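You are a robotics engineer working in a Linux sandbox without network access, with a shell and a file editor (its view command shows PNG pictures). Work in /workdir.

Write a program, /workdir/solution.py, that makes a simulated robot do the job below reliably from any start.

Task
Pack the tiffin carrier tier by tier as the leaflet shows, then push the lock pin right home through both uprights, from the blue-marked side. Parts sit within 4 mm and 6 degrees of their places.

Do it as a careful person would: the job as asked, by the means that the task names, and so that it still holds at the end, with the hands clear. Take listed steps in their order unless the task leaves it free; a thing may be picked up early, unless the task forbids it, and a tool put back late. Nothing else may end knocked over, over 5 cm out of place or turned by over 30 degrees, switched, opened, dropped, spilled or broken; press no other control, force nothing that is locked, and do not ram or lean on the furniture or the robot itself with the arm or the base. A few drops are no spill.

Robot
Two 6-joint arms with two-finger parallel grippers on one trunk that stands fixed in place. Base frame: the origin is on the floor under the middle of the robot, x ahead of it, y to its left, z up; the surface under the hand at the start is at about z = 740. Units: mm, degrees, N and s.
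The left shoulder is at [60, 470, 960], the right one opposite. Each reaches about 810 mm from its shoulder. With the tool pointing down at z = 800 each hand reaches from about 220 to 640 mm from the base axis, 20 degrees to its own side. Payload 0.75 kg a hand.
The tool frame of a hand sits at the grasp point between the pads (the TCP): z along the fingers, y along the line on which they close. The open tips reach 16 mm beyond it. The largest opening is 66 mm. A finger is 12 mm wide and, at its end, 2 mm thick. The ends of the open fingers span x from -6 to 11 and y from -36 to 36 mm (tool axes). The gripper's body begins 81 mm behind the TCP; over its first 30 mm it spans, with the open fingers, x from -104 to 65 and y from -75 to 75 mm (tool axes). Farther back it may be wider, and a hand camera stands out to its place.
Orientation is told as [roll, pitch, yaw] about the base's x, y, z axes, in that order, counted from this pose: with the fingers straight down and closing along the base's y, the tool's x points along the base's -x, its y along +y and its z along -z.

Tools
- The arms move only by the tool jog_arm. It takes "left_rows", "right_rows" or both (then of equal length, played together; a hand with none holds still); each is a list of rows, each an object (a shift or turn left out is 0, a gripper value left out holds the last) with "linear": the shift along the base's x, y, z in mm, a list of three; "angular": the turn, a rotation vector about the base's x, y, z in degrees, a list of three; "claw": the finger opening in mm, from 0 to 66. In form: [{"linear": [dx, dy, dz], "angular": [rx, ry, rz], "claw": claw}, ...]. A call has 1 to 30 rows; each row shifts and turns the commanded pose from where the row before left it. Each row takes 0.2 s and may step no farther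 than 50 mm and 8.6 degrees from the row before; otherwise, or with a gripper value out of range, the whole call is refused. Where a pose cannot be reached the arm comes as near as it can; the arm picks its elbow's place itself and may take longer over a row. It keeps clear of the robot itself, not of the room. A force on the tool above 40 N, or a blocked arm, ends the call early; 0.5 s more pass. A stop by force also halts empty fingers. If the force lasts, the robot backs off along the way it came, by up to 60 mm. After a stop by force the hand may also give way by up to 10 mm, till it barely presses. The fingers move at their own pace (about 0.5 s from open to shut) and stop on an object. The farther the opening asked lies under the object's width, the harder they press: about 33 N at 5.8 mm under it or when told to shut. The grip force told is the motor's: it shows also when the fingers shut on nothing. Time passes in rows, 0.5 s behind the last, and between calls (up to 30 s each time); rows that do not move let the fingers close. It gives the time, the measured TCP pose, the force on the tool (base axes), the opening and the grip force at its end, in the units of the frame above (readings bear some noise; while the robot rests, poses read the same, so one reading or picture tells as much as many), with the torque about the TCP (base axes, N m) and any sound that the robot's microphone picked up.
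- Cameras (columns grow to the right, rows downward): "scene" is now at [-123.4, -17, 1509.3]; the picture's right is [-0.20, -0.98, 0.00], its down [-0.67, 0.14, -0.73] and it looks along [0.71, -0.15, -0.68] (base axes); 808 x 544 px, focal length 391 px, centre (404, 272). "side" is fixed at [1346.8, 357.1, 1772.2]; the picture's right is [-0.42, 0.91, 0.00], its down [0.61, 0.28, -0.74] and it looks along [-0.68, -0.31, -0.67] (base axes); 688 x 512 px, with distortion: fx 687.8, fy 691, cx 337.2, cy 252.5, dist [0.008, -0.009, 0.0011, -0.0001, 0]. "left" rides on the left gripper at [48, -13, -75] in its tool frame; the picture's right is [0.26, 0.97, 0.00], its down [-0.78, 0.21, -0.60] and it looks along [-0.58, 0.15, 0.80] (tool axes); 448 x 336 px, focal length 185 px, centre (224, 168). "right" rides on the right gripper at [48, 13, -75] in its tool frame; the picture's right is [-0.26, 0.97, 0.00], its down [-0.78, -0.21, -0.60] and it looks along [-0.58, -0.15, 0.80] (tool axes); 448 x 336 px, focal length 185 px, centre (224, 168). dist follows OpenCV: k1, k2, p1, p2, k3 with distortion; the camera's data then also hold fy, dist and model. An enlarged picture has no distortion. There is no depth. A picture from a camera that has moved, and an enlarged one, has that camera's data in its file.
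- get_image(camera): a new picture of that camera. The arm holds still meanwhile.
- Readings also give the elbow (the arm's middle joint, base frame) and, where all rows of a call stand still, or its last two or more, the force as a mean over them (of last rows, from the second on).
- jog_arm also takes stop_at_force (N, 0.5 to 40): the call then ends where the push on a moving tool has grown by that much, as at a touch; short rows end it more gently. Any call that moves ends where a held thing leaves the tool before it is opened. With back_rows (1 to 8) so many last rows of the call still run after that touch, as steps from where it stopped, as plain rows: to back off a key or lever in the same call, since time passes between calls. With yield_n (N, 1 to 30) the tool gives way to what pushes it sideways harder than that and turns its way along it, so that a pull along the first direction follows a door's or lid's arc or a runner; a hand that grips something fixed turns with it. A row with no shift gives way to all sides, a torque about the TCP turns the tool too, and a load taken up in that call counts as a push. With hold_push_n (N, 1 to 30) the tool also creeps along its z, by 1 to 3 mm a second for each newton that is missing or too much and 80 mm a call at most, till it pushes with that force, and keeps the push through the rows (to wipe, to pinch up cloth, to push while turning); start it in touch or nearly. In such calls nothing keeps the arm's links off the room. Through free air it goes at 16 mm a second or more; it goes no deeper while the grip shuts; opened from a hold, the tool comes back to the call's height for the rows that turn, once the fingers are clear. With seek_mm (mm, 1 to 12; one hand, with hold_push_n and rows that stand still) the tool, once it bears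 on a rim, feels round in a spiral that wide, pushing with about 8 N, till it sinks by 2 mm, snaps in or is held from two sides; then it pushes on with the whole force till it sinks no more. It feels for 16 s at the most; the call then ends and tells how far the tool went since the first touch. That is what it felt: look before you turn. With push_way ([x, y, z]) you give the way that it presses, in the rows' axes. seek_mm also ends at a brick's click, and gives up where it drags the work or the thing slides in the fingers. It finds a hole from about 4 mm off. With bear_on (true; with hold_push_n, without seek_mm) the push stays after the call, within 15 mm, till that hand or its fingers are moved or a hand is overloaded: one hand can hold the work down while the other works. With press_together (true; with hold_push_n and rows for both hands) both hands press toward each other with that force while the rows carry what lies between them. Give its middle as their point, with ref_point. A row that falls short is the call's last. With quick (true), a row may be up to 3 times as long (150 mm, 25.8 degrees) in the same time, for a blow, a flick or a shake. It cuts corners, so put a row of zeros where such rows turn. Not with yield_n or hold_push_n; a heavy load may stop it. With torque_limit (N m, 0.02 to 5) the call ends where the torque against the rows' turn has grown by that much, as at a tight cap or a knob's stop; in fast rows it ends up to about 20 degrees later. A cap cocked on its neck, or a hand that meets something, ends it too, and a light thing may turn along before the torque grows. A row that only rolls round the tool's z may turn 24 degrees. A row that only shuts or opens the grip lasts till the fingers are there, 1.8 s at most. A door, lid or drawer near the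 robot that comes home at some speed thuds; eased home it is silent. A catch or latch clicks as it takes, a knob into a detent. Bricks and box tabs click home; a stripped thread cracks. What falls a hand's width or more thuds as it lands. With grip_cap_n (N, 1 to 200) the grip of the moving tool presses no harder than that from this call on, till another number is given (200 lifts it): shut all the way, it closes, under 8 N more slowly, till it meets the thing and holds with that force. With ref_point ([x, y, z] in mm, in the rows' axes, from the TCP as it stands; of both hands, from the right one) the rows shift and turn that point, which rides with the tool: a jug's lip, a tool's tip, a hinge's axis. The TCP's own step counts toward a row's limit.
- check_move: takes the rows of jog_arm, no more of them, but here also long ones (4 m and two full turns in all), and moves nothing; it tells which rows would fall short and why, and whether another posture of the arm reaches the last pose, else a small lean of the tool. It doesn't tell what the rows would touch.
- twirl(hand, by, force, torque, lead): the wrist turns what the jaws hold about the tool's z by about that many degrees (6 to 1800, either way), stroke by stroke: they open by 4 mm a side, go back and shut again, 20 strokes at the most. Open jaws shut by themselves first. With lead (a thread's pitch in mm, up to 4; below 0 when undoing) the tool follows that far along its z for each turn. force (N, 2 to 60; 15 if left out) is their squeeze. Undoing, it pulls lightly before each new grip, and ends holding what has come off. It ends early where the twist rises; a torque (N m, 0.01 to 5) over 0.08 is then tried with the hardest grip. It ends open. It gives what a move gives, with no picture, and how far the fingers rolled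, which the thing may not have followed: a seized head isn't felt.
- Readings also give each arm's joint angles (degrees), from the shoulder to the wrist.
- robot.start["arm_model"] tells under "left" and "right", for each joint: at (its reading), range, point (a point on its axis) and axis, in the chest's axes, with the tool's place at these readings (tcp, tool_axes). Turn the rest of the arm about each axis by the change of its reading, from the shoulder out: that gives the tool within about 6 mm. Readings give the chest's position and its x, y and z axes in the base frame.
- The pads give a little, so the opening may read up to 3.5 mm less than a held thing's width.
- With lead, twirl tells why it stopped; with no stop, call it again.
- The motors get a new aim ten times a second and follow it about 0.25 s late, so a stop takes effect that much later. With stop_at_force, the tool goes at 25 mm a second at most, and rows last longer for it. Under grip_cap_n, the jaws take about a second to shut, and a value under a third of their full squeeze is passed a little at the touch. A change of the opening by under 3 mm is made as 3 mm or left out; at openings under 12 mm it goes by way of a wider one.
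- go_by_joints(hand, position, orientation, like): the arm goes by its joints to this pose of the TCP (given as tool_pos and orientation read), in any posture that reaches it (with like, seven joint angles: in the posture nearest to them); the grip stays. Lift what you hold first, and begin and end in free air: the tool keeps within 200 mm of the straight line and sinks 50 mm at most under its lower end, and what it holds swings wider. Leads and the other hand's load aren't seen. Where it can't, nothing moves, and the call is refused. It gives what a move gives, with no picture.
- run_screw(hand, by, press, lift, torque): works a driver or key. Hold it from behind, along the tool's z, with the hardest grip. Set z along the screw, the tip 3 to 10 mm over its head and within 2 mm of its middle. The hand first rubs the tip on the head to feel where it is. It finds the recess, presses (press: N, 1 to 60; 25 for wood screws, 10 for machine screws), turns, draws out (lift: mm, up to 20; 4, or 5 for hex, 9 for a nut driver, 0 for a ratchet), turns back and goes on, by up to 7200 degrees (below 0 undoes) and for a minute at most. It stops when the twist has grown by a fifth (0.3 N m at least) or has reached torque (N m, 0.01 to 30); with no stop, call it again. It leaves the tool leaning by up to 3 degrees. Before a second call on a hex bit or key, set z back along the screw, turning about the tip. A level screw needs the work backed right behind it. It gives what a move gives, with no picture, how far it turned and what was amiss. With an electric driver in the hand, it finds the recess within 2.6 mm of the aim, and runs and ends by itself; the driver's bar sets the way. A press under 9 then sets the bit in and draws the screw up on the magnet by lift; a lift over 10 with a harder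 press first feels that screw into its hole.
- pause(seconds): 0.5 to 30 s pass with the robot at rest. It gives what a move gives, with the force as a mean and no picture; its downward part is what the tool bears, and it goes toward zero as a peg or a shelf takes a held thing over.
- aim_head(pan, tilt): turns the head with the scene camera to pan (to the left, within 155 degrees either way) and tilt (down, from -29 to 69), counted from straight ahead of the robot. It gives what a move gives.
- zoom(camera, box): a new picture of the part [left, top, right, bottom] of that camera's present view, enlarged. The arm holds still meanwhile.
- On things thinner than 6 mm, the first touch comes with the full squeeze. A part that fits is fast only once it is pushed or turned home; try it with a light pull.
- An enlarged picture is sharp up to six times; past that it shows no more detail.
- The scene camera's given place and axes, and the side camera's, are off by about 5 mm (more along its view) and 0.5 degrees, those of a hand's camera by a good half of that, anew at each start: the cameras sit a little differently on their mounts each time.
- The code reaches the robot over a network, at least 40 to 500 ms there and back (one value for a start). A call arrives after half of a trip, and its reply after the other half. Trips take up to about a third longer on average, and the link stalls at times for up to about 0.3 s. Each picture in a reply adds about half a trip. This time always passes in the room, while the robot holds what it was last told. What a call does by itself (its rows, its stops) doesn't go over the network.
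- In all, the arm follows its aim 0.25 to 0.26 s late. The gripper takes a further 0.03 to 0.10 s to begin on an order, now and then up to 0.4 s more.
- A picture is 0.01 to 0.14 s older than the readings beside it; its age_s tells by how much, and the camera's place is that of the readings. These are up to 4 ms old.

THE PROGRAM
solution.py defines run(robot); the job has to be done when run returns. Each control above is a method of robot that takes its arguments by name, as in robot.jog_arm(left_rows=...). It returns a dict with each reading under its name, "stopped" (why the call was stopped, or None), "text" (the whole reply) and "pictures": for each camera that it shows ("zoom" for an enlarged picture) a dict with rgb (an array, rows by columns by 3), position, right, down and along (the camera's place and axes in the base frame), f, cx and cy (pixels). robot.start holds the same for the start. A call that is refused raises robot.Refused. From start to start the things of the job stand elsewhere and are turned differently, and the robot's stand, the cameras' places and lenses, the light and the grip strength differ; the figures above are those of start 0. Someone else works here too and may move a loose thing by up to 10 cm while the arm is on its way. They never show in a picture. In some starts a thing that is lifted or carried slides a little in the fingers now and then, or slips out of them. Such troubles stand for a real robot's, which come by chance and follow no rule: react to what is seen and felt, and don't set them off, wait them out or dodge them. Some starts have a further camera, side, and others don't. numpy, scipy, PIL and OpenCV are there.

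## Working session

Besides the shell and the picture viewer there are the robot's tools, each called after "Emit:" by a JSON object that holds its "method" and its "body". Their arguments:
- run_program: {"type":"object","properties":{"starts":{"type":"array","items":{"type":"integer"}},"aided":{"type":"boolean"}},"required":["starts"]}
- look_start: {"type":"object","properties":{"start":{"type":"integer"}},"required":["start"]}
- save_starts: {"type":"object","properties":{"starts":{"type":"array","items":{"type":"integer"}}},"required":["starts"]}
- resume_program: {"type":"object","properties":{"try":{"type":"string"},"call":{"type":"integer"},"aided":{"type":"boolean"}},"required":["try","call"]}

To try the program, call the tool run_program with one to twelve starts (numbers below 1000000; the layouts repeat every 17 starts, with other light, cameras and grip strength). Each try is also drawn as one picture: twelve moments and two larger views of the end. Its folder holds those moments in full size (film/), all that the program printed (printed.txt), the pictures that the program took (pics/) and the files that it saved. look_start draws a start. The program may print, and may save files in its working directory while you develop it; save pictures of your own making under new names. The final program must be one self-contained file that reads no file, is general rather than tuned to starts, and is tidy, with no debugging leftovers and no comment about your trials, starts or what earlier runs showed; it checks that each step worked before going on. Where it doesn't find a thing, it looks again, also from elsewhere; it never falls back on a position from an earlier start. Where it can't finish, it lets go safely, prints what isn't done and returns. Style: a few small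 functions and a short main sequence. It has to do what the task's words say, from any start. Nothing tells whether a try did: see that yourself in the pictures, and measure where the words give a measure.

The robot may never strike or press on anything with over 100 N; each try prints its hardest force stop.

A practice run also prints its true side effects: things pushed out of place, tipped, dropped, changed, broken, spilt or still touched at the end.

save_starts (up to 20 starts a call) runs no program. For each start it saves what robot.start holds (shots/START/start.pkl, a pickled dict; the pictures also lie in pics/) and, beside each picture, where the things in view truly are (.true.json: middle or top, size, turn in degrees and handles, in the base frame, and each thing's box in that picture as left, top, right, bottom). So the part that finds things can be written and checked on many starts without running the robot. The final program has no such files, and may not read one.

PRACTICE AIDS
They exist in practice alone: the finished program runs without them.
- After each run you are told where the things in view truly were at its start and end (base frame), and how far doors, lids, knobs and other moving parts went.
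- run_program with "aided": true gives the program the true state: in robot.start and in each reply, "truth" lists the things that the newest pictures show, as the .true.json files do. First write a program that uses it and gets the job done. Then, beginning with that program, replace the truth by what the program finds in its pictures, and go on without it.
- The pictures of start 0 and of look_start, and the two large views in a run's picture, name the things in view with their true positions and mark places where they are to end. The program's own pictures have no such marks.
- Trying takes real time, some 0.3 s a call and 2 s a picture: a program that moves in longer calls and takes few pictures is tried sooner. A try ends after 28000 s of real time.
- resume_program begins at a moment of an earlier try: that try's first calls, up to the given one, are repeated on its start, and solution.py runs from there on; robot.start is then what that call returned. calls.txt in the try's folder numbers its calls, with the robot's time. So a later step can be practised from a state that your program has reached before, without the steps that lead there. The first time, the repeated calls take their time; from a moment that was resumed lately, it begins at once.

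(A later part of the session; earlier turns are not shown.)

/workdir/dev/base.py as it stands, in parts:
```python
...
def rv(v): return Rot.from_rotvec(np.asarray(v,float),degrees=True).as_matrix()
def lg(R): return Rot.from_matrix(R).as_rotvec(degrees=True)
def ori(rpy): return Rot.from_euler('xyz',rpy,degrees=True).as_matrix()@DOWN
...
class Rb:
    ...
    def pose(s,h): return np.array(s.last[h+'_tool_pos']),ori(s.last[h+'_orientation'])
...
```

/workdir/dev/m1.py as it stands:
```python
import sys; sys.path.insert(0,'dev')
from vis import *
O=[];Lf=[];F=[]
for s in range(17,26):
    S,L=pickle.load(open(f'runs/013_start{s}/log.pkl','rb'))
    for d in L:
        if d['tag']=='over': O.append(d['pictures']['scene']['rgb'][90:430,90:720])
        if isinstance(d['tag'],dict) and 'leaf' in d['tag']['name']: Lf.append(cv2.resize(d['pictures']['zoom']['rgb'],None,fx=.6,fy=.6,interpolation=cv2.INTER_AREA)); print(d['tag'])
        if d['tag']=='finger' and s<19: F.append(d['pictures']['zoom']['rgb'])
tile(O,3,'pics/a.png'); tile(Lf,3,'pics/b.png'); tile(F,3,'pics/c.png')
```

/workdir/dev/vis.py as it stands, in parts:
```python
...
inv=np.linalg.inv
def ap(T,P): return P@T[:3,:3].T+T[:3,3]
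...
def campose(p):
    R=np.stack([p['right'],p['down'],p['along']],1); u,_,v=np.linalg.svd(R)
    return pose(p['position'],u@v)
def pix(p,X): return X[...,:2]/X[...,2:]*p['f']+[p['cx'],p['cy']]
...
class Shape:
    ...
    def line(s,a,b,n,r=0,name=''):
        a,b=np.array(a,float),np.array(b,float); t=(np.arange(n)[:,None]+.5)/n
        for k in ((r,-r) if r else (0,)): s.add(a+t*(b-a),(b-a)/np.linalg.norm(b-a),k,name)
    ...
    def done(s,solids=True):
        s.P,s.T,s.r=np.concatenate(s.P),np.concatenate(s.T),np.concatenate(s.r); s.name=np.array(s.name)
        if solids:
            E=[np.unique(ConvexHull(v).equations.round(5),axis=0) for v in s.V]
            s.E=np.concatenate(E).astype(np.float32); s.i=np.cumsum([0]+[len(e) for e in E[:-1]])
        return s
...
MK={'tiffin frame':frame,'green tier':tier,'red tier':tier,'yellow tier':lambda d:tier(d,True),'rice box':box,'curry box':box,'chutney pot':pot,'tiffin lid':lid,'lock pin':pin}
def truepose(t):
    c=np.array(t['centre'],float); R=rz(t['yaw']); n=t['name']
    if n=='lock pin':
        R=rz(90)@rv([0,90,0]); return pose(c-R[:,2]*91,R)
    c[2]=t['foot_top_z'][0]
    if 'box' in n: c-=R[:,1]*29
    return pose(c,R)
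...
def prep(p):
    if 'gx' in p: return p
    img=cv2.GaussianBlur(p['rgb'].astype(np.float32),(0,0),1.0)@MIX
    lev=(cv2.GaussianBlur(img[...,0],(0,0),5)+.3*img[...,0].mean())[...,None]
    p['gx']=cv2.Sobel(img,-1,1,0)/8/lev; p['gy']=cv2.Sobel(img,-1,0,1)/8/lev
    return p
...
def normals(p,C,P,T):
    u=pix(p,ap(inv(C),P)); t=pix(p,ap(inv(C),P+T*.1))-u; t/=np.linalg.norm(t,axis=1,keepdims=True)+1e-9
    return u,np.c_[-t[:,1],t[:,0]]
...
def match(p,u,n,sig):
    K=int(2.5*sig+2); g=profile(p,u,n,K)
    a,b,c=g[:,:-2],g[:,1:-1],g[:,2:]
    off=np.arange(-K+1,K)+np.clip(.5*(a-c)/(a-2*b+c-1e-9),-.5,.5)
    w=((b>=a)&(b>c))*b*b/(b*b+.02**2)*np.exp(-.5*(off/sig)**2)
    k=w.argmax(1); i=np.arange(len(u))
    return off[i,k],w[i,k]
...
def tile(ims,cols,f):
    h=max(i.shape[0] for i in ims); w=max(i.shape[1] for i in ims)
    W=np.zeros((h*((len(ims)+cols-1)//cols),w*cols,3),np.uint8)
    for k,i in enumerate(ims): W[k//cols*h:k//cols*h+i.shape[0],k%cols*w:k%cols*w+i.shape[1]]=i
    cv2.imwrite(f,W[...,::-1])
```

View /workdir/pics/a.png

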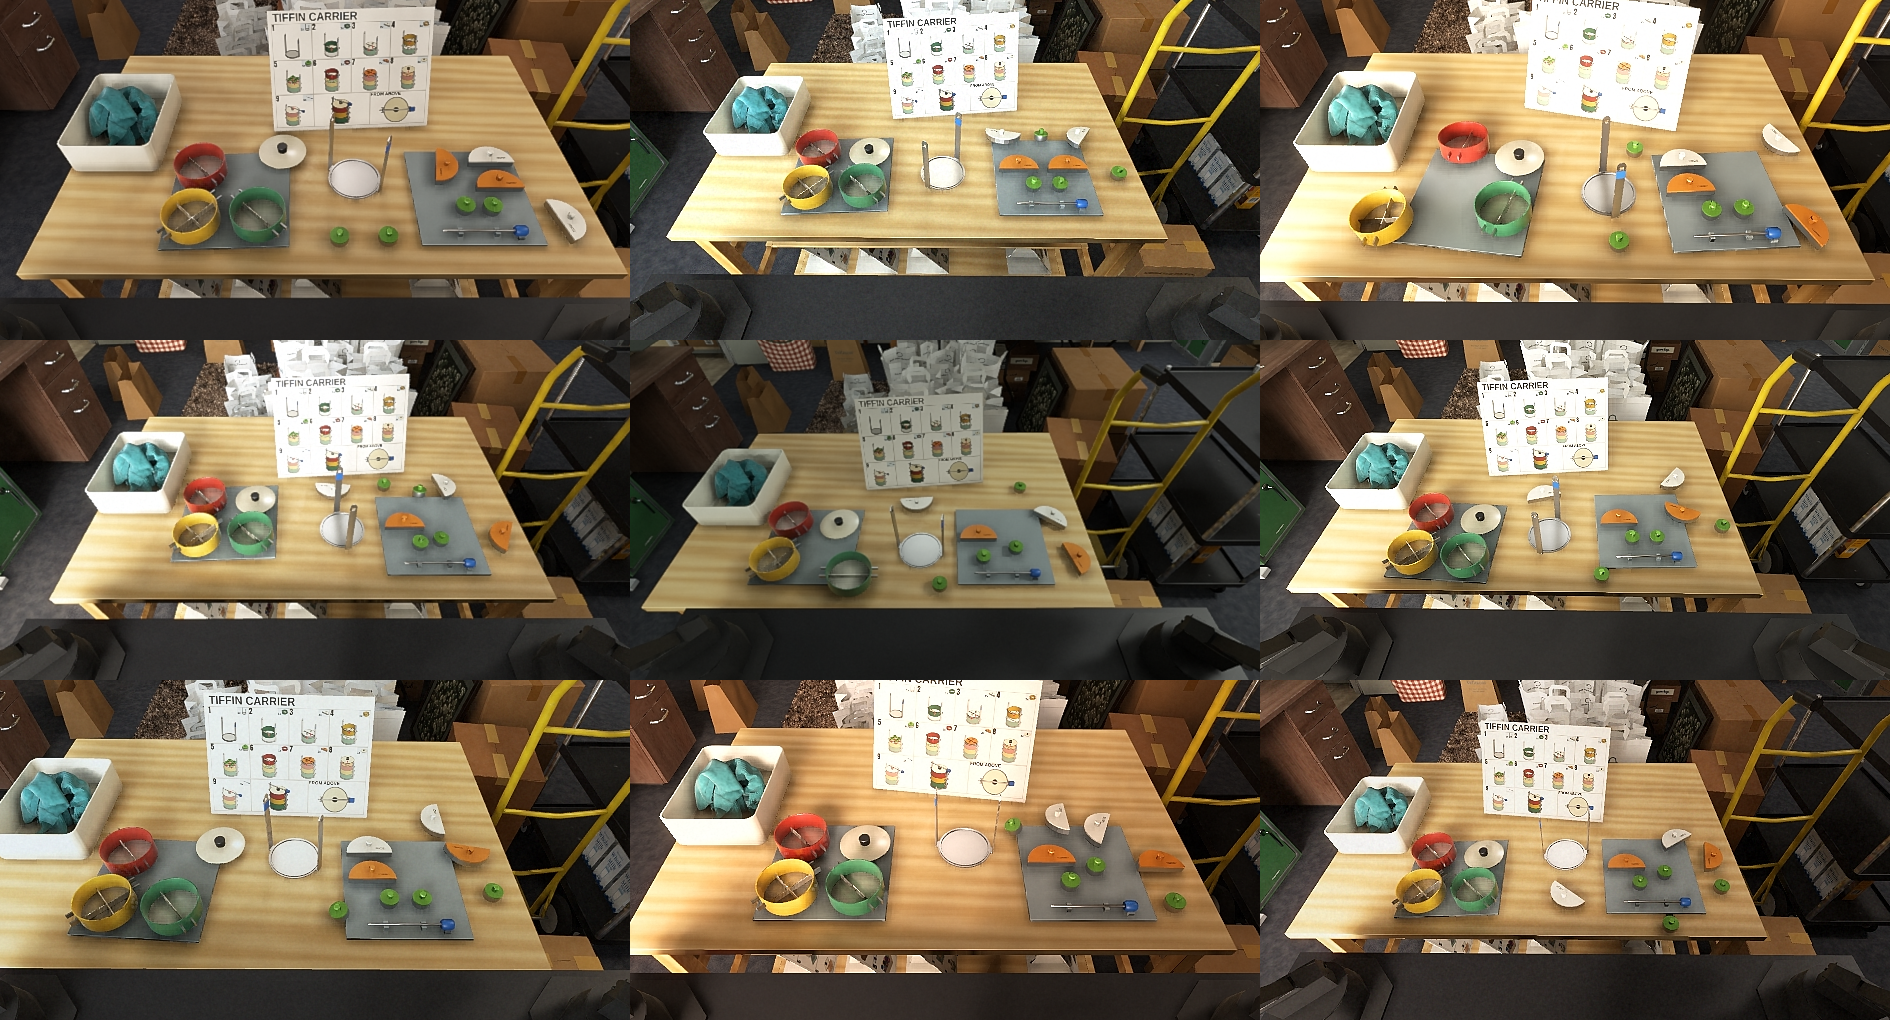

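View /workdir/pics/b.png

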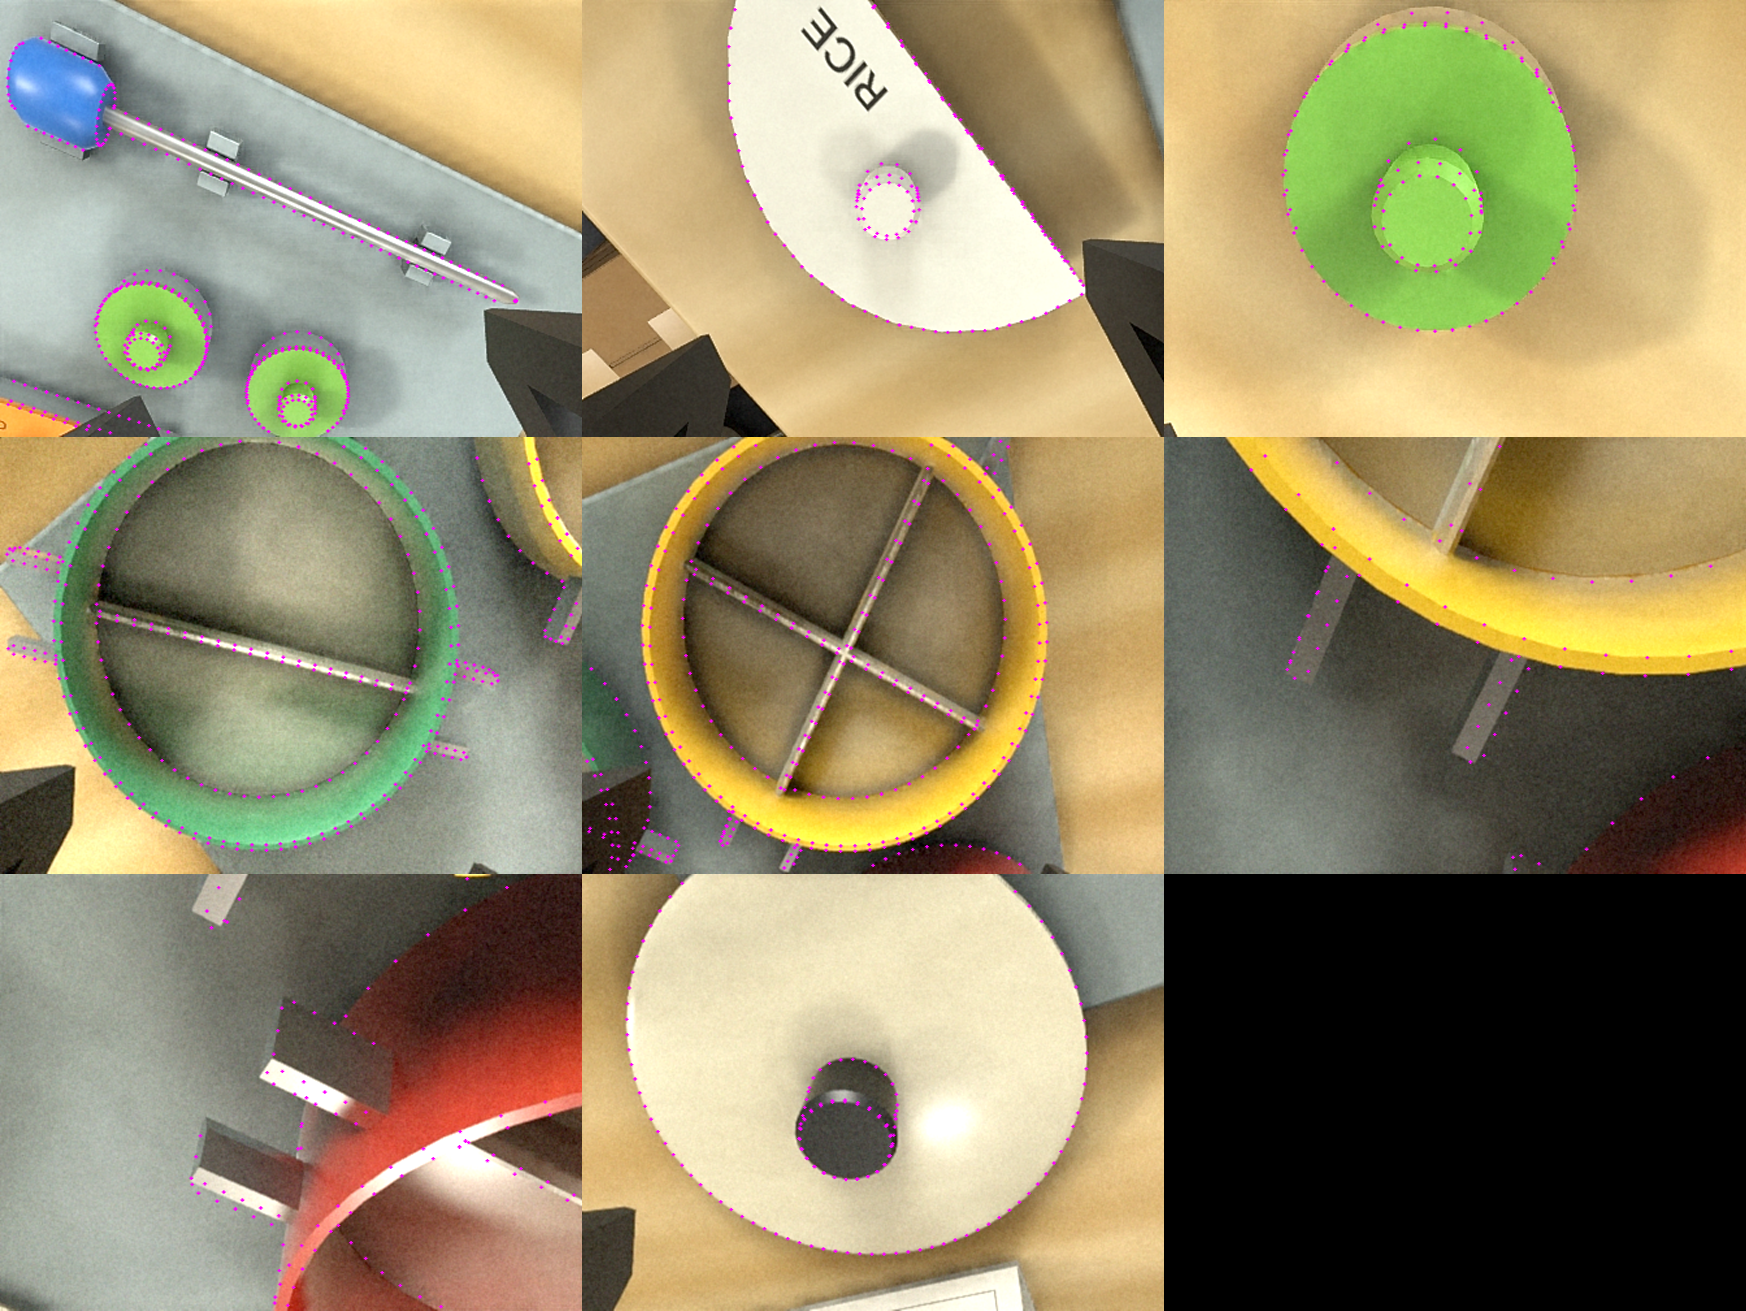

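View /workdir/pics/c.png

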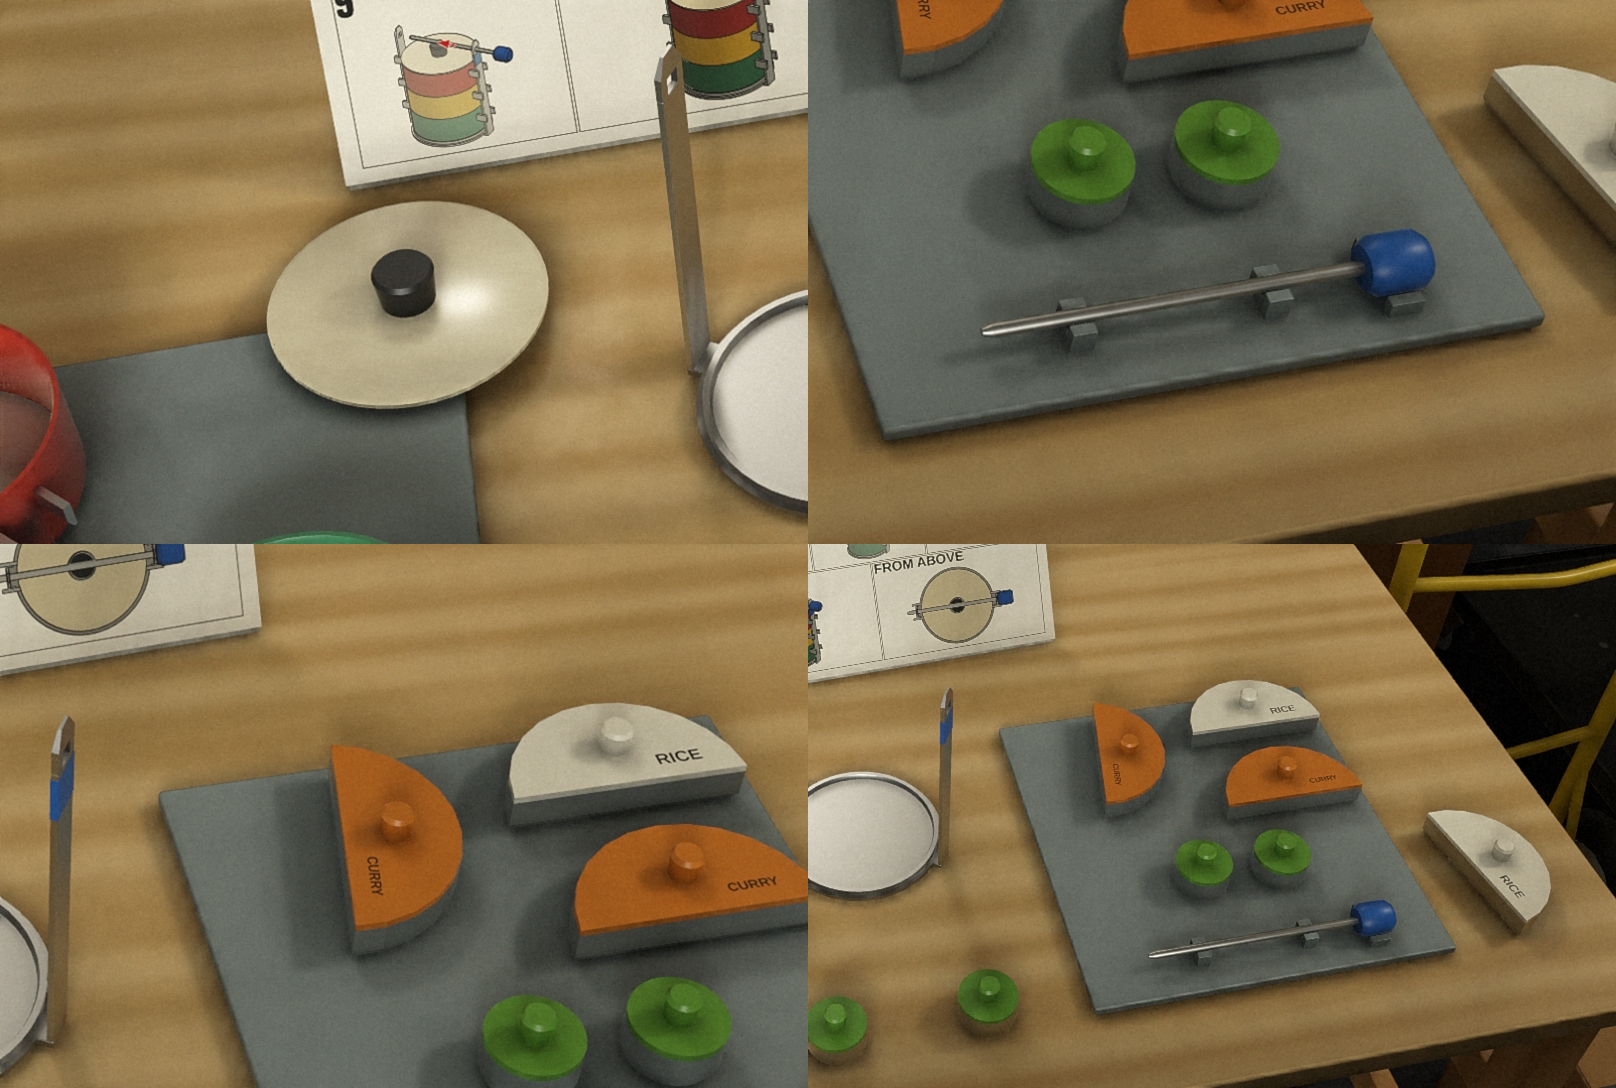

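```bash
cd /workdir && rm pics/*.png && sed -i "s/tile(Lf,3,'pics\/b.png'); //" dev/m1.py && python3 dev/m1.py; grep -h -A12 leaflet shots/*/pics/000_scene.true.json | tr -d ' \n' | grep -o '"name":"tiffinleaflet".\{0,120\}' | head -20
```

```text
(no output)
```

View /workdir/pics/c.png

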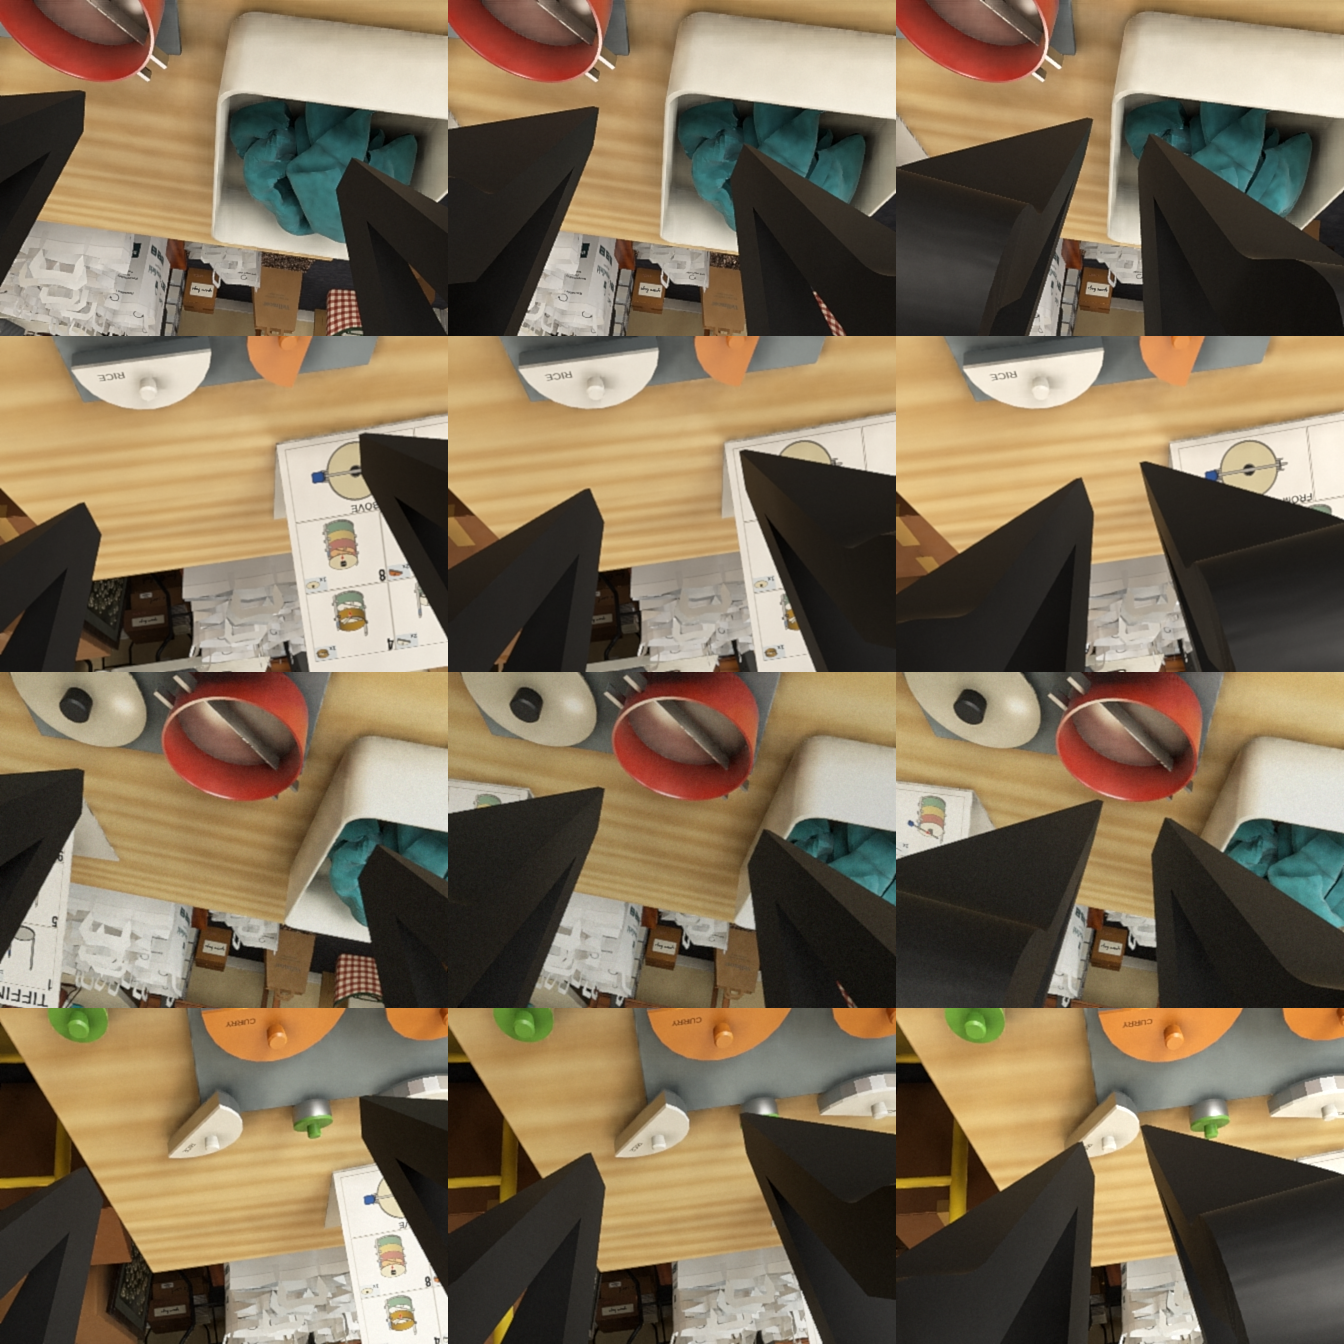

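```bash
cd /workdir && cat > dev/fing.py <<'EOF'
import sys; sys.path.insert(0,'dev')
from vis import *
import base
G=[]
for s in range(17,26):
    S,L=pickle.load(open(f'runs/013_start{s}/log.pkl','rb'))
    if s==17:
        z=[d for d in L if d['call']=='zoom'][0]; print([k for k in z if k not in('last','truth')],z['text']); print({k:v for k,v in z['pictures']['zoom'].items() if k!='rgb'})
        print([(j['range']) for j in S['arm_model']['right']['joints']] if 'joints' in S['arm_model']['right'] else S['arm_model']['right'])
    for h in('left','right'):
        M=inv(pose(S[h+'_tool_pos'],base.ori(S[h+'_orientation'])))@campose(S['pictures'][h])
        if s==17: print(h,M, lg(M[:3,:3]))
        G.append([M,[(prep(d['pictures']['zoom']),d['last'][h+'_grip_width']) for d in L if d['tag']=='finger' and d['args']['camera']==h]])
def model(v,w):
    s=Shape()
    for j in(1,-1):
        A=np.array([v[0],j*(w/2+v[1]),v[2]]); B=np.array([v[3],j*(w/2+v[1]),v[2]])
        s.line(A,A+[v[4],j*v[5],-30],14); s.line(B,B+[v[6],j*v[7],-30],14)
        if w>25: s.line(A,B,5)
    return s.done(False)
v=np.array([4.5,0,16,-4.5,10,12,-10,2.]); E=np.zeros((len(G),6)); N=8+6*len(G)
for sig in(10,8,8,6,5,4,3,2,2,1.5,1.5):
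    A=np.zeros((N,N)); b=np.zeros(N); sc=[]
    for g,(M,ps) in enumerate(G):
        for p,w in ps:
            f=lambda v,e:pix(p,ap(inv(M@pose(e[:3],rv(e[3:]))),model(v,w).P))
            m=model(v,w); u,n=normals(p,M@pose(E[g,:3],rv(E[g,3:])),m.P,m.T); o,wt=match(p,u,n,sig); wt*=(u>3).all(1)&(u<[445,333]).all(1); sc.append(wt.mean())
            J=np.zeros((len(u),N))
            for k in range(8): J[:,k]=((f(v+np.eye(8)[k]*.01,E[g])-u)*n).sum(1)*100
            for k in range(6): J[:,8+6*g+k]=((f(v,E[g]+np.eye(6)[k]*.01)-u)*n).sum(1)*100
            A+=J.T@(J*wt[:,None]); b+=J.T@(wt*o)
    pr=np.r_[np.full(8,.01),np.tile([.3,.3,.3,20,20,20],len(G))]
    x=np.linalg.solve(A+np.diag(pr),b-pr*np.r_[np.zeros(8),E.ravel()]); v+=x[:8]; E+=x[8:].reshape(-1,6)
print(v,np.array(sc)); print(E.std(0),abs(E).max(0))
ims=[]
for g in(0,1,4,7):
    for p,w in G[g][1][::2]:
        im=p['rgb'].copy()
        for u in pix(p,ap(inv(G[g][0]@pose(E[g,:3],rv(E[g,3:]))),model(v,w).P)): cv2.circle(im,tuple(int(x) for x in u),1,(255,0,255),-1)
        ims.append(im)
tile(ims,4,'pics/a.png')
EOF
python3 dev/fing.py
cat > dev/col.py <<'EOF'
import sys; sys.path.insert(0,'dev')
from vis import *
import collections
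R=collections.defaultdict(list)
for s in range(17,26):
    S,L=pickle.load(open(f'runs/013_start{s}/log.pkl','rb'))
    d=[d for d in L if d['tag']=='over'][0]; p=d['pictures']['scene']; C=campose(p)
    g=np.stack(np.meshgrid(np.arange(300,700,5),np.arange(-500,500,5),[740]),-1).reshape(-1,3); u=pix(p,ap(inv(C),g)).astype(int)
    tb=np.median(p['rgb'][u[:,1],u[:,0]],0); print(s,tb)
    for d in L:
        t=d['tag']
        if not isinstance(t,dict) or t['name'] not in MK or t['tilt']>3 and t['name']!='lock pin': continue
        z=d['pictures']['zoom']; T=truepose(t); n=t['name']; a=np.linspace(0,6.28,40); ring=np.c_[np.cos(a),np.sin(a),0*a]
        P={'box':ring*[30,13,0]+[0,25,21],'pot':ring*12+[0,0,21],'lid':ring*40+[0,0,7],'frame':ring*30+[0,0,3],'pin':ring*3+[0,0,13],'tier':np.r_[(ring*59+[0,0,30])@np.eye(3)]}[n.split()[-1]]
        P=ap(T,P)
        if 'tier' in n: v=(P-T[:3,3])[:,:2]@(T[:2,3]-C[:2,3])/np.linalg.norm(T[:2,3]-C[:2,3]); P=P[abs(v)>45]
        u=pix(z,ap(inv(C),P)).astype(int); c=np.median(z['rgb'][u[:,1],u[:,0]],0); l=np.log((c+8)/(tb+8))
        R[n].append([l.mean(),l[0]-l[1],l[2]-l[1]])
for n,v in R.items(): v=np.array(v); print(n,v.mean(0),v.std(0),v.min(0),v.max(0))
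EOF
python3 dev/col.py
```

```text
['stopped', 'text', '2.24 times; it has an f, cx and cy of its own', 'pictures', 'call', 'args', 'tag', 'cmd'] 2.24 times; it has an f, cx and cy of its own
{'position': array([ 321.2,  405.1, 1048.3]), 'right': array([-0.02,  0.99, -0.15]), 'down': array([0.42, 0.14, 0.9 ]), 'along': array([ 0.91, -0.04, -0.42]), 'f': 413.9, 'cx': 224.0, 'cy': 219.5, 'age_s': 0.025}
{'at': [28.42, 11.82, 0.0, 88.83, 0.04, 80.56, 28.19], 'range': [[-175.0, 175.0], [-104.0, 70.0], [0.0, 0.0], [2.0, 178.0], [-175.0, 175.0], [-105.0, 126.0], [-175.0, 175.0]], 'point': [[60.0, -470.0, -48.1], [60.0, -470.0, 0.0], [60.0, -470.0, 0.0], [165.3, -413.0, 281.4], [338.2, -319.5, 244.5], [424.6, -272.7, 226.0], [422.6, -273.7, 121.3]], 'axis': [[0.0, 0.0, 1.0], [-0.476, 0.8795, 0.0], [0.0, 0.0, 0.0], [-0.476, 0.8795, 0.0], [0.8643, 0.4678, -0.1848], [-0.4759, 0.8795, 0.0006], [-0.0188, -0.0094, -0.9998]], 'slides': [False, False, False, False, False, False, False], 'tcp': [420.9, -274.6, 26.3], 'tool_axes': [[-0.9998, -0.003, 0.018], [-0.0032, 1.0, -0.0094], [-0.018, -0.0094, -0.9998]]}
left [[  0.26  -0.78  -0.58  47.38]
 [  0.97   0.21   0.15 -12.91]
 [  0.    -0.6    0.8  -75.89]
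 [  0.     0.     0.     1.  ]] [-31.13 -23.92  72.3 ]
right [[ -0.25  -0.78  -0.58  47.87]
 [  0.97  -0.2   -0.15  13.71]
 [  0.    -0.6    0.8  -75.1 ]
 [  0.     0.     0.     1.  ]] [-25.62 -33.36 100.7 ]
[  7.76   0.03  16.42  -2.7    5.33  15.14 -10.53   2.83] [0.85 0.96 0.96 0.8  0.97 0.94 0.37 0.39 0.29 0.79 0.94 0.94 0.86 0.96 0.93 0.43 0.51 0.41 0.26 0.42 0.17 0.84 0.97 0.9  0.85 0.97 0.94 0.87 0.95 0.91 0.87 0.97 0.95 0.86 0.96 0.92 0.83 0.97 0.93
 0.84 0.94 0.95 0.85 0.95 0.94 0.85 0.96 0.92 0.8  0.97 0.94 0.84 0.95 0.95]
[1.65 1.58 2.61 0.12 0.24 0.24] [3.31 3.7  5.5  0.26 0.79 0.47]
17 [160. 129.  92.]
18 [197. 165. 122.]
19 [191. 160. 116.]
20 [177. 148. 114.]
21 [139. 123.  90.]
22 [184. 153. 108.]
23 [170. 140. 102.]
24 [173.5 127.   91. ]
25 [178. 137.  98.]
tiffin frame [ 0.33 -0.16  0.25] [0.17 0.03 0.03] [-0.04 -0.21  0.2 ] [ 0.49 -0.11  0.29]
green tier [-0.33 -0.67 -0.07] [0.25 0.09 0.06] [-0.75 -0.76 -0.12] [ 0.07 -0.47  0.06]
rice box [ 0.35 -0.15  0.21] [0.23 0.03 0.04] [-0.45 -0.2   0.1 ] [ 0.47 -0.07  0.26]
yellow tier [-0.24  0.02 -0.78] [0.33 0.06 0.16] [-0.9  -0.07 -0.92] [ 0.21  0.1  -0.48]
chutney pot [-0.43 -0.46 -0.51] [0.11 0.11 0.13] [-0.65 -0.58 -0.75] [-0.2  -0.15 -0.24]
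red tier [-0.73  0.75  0.08] [0.19 0.18 0.06] [-1.07  0.42  0.  ] [-0.46  0.97  0.14]
curry box [-0.26  0.3  -0.6 ] [0.09 0.03 0.1 ] [-0.47  0.25 -0.76] [-0.15  0.35 -0.45]
tiffin lid [ 0.35 -0.14  0.15] [0.06 0.02 0.03] [ 0.26 -0.17  0.11] [ 0.42 -0.1   0.2 ]
lock pin [-0.4  -0.65  0.71] [0.14 0.2  0.17] [-0.65 -0.81  0.27] [-0.22 -0.21  0.83]
```

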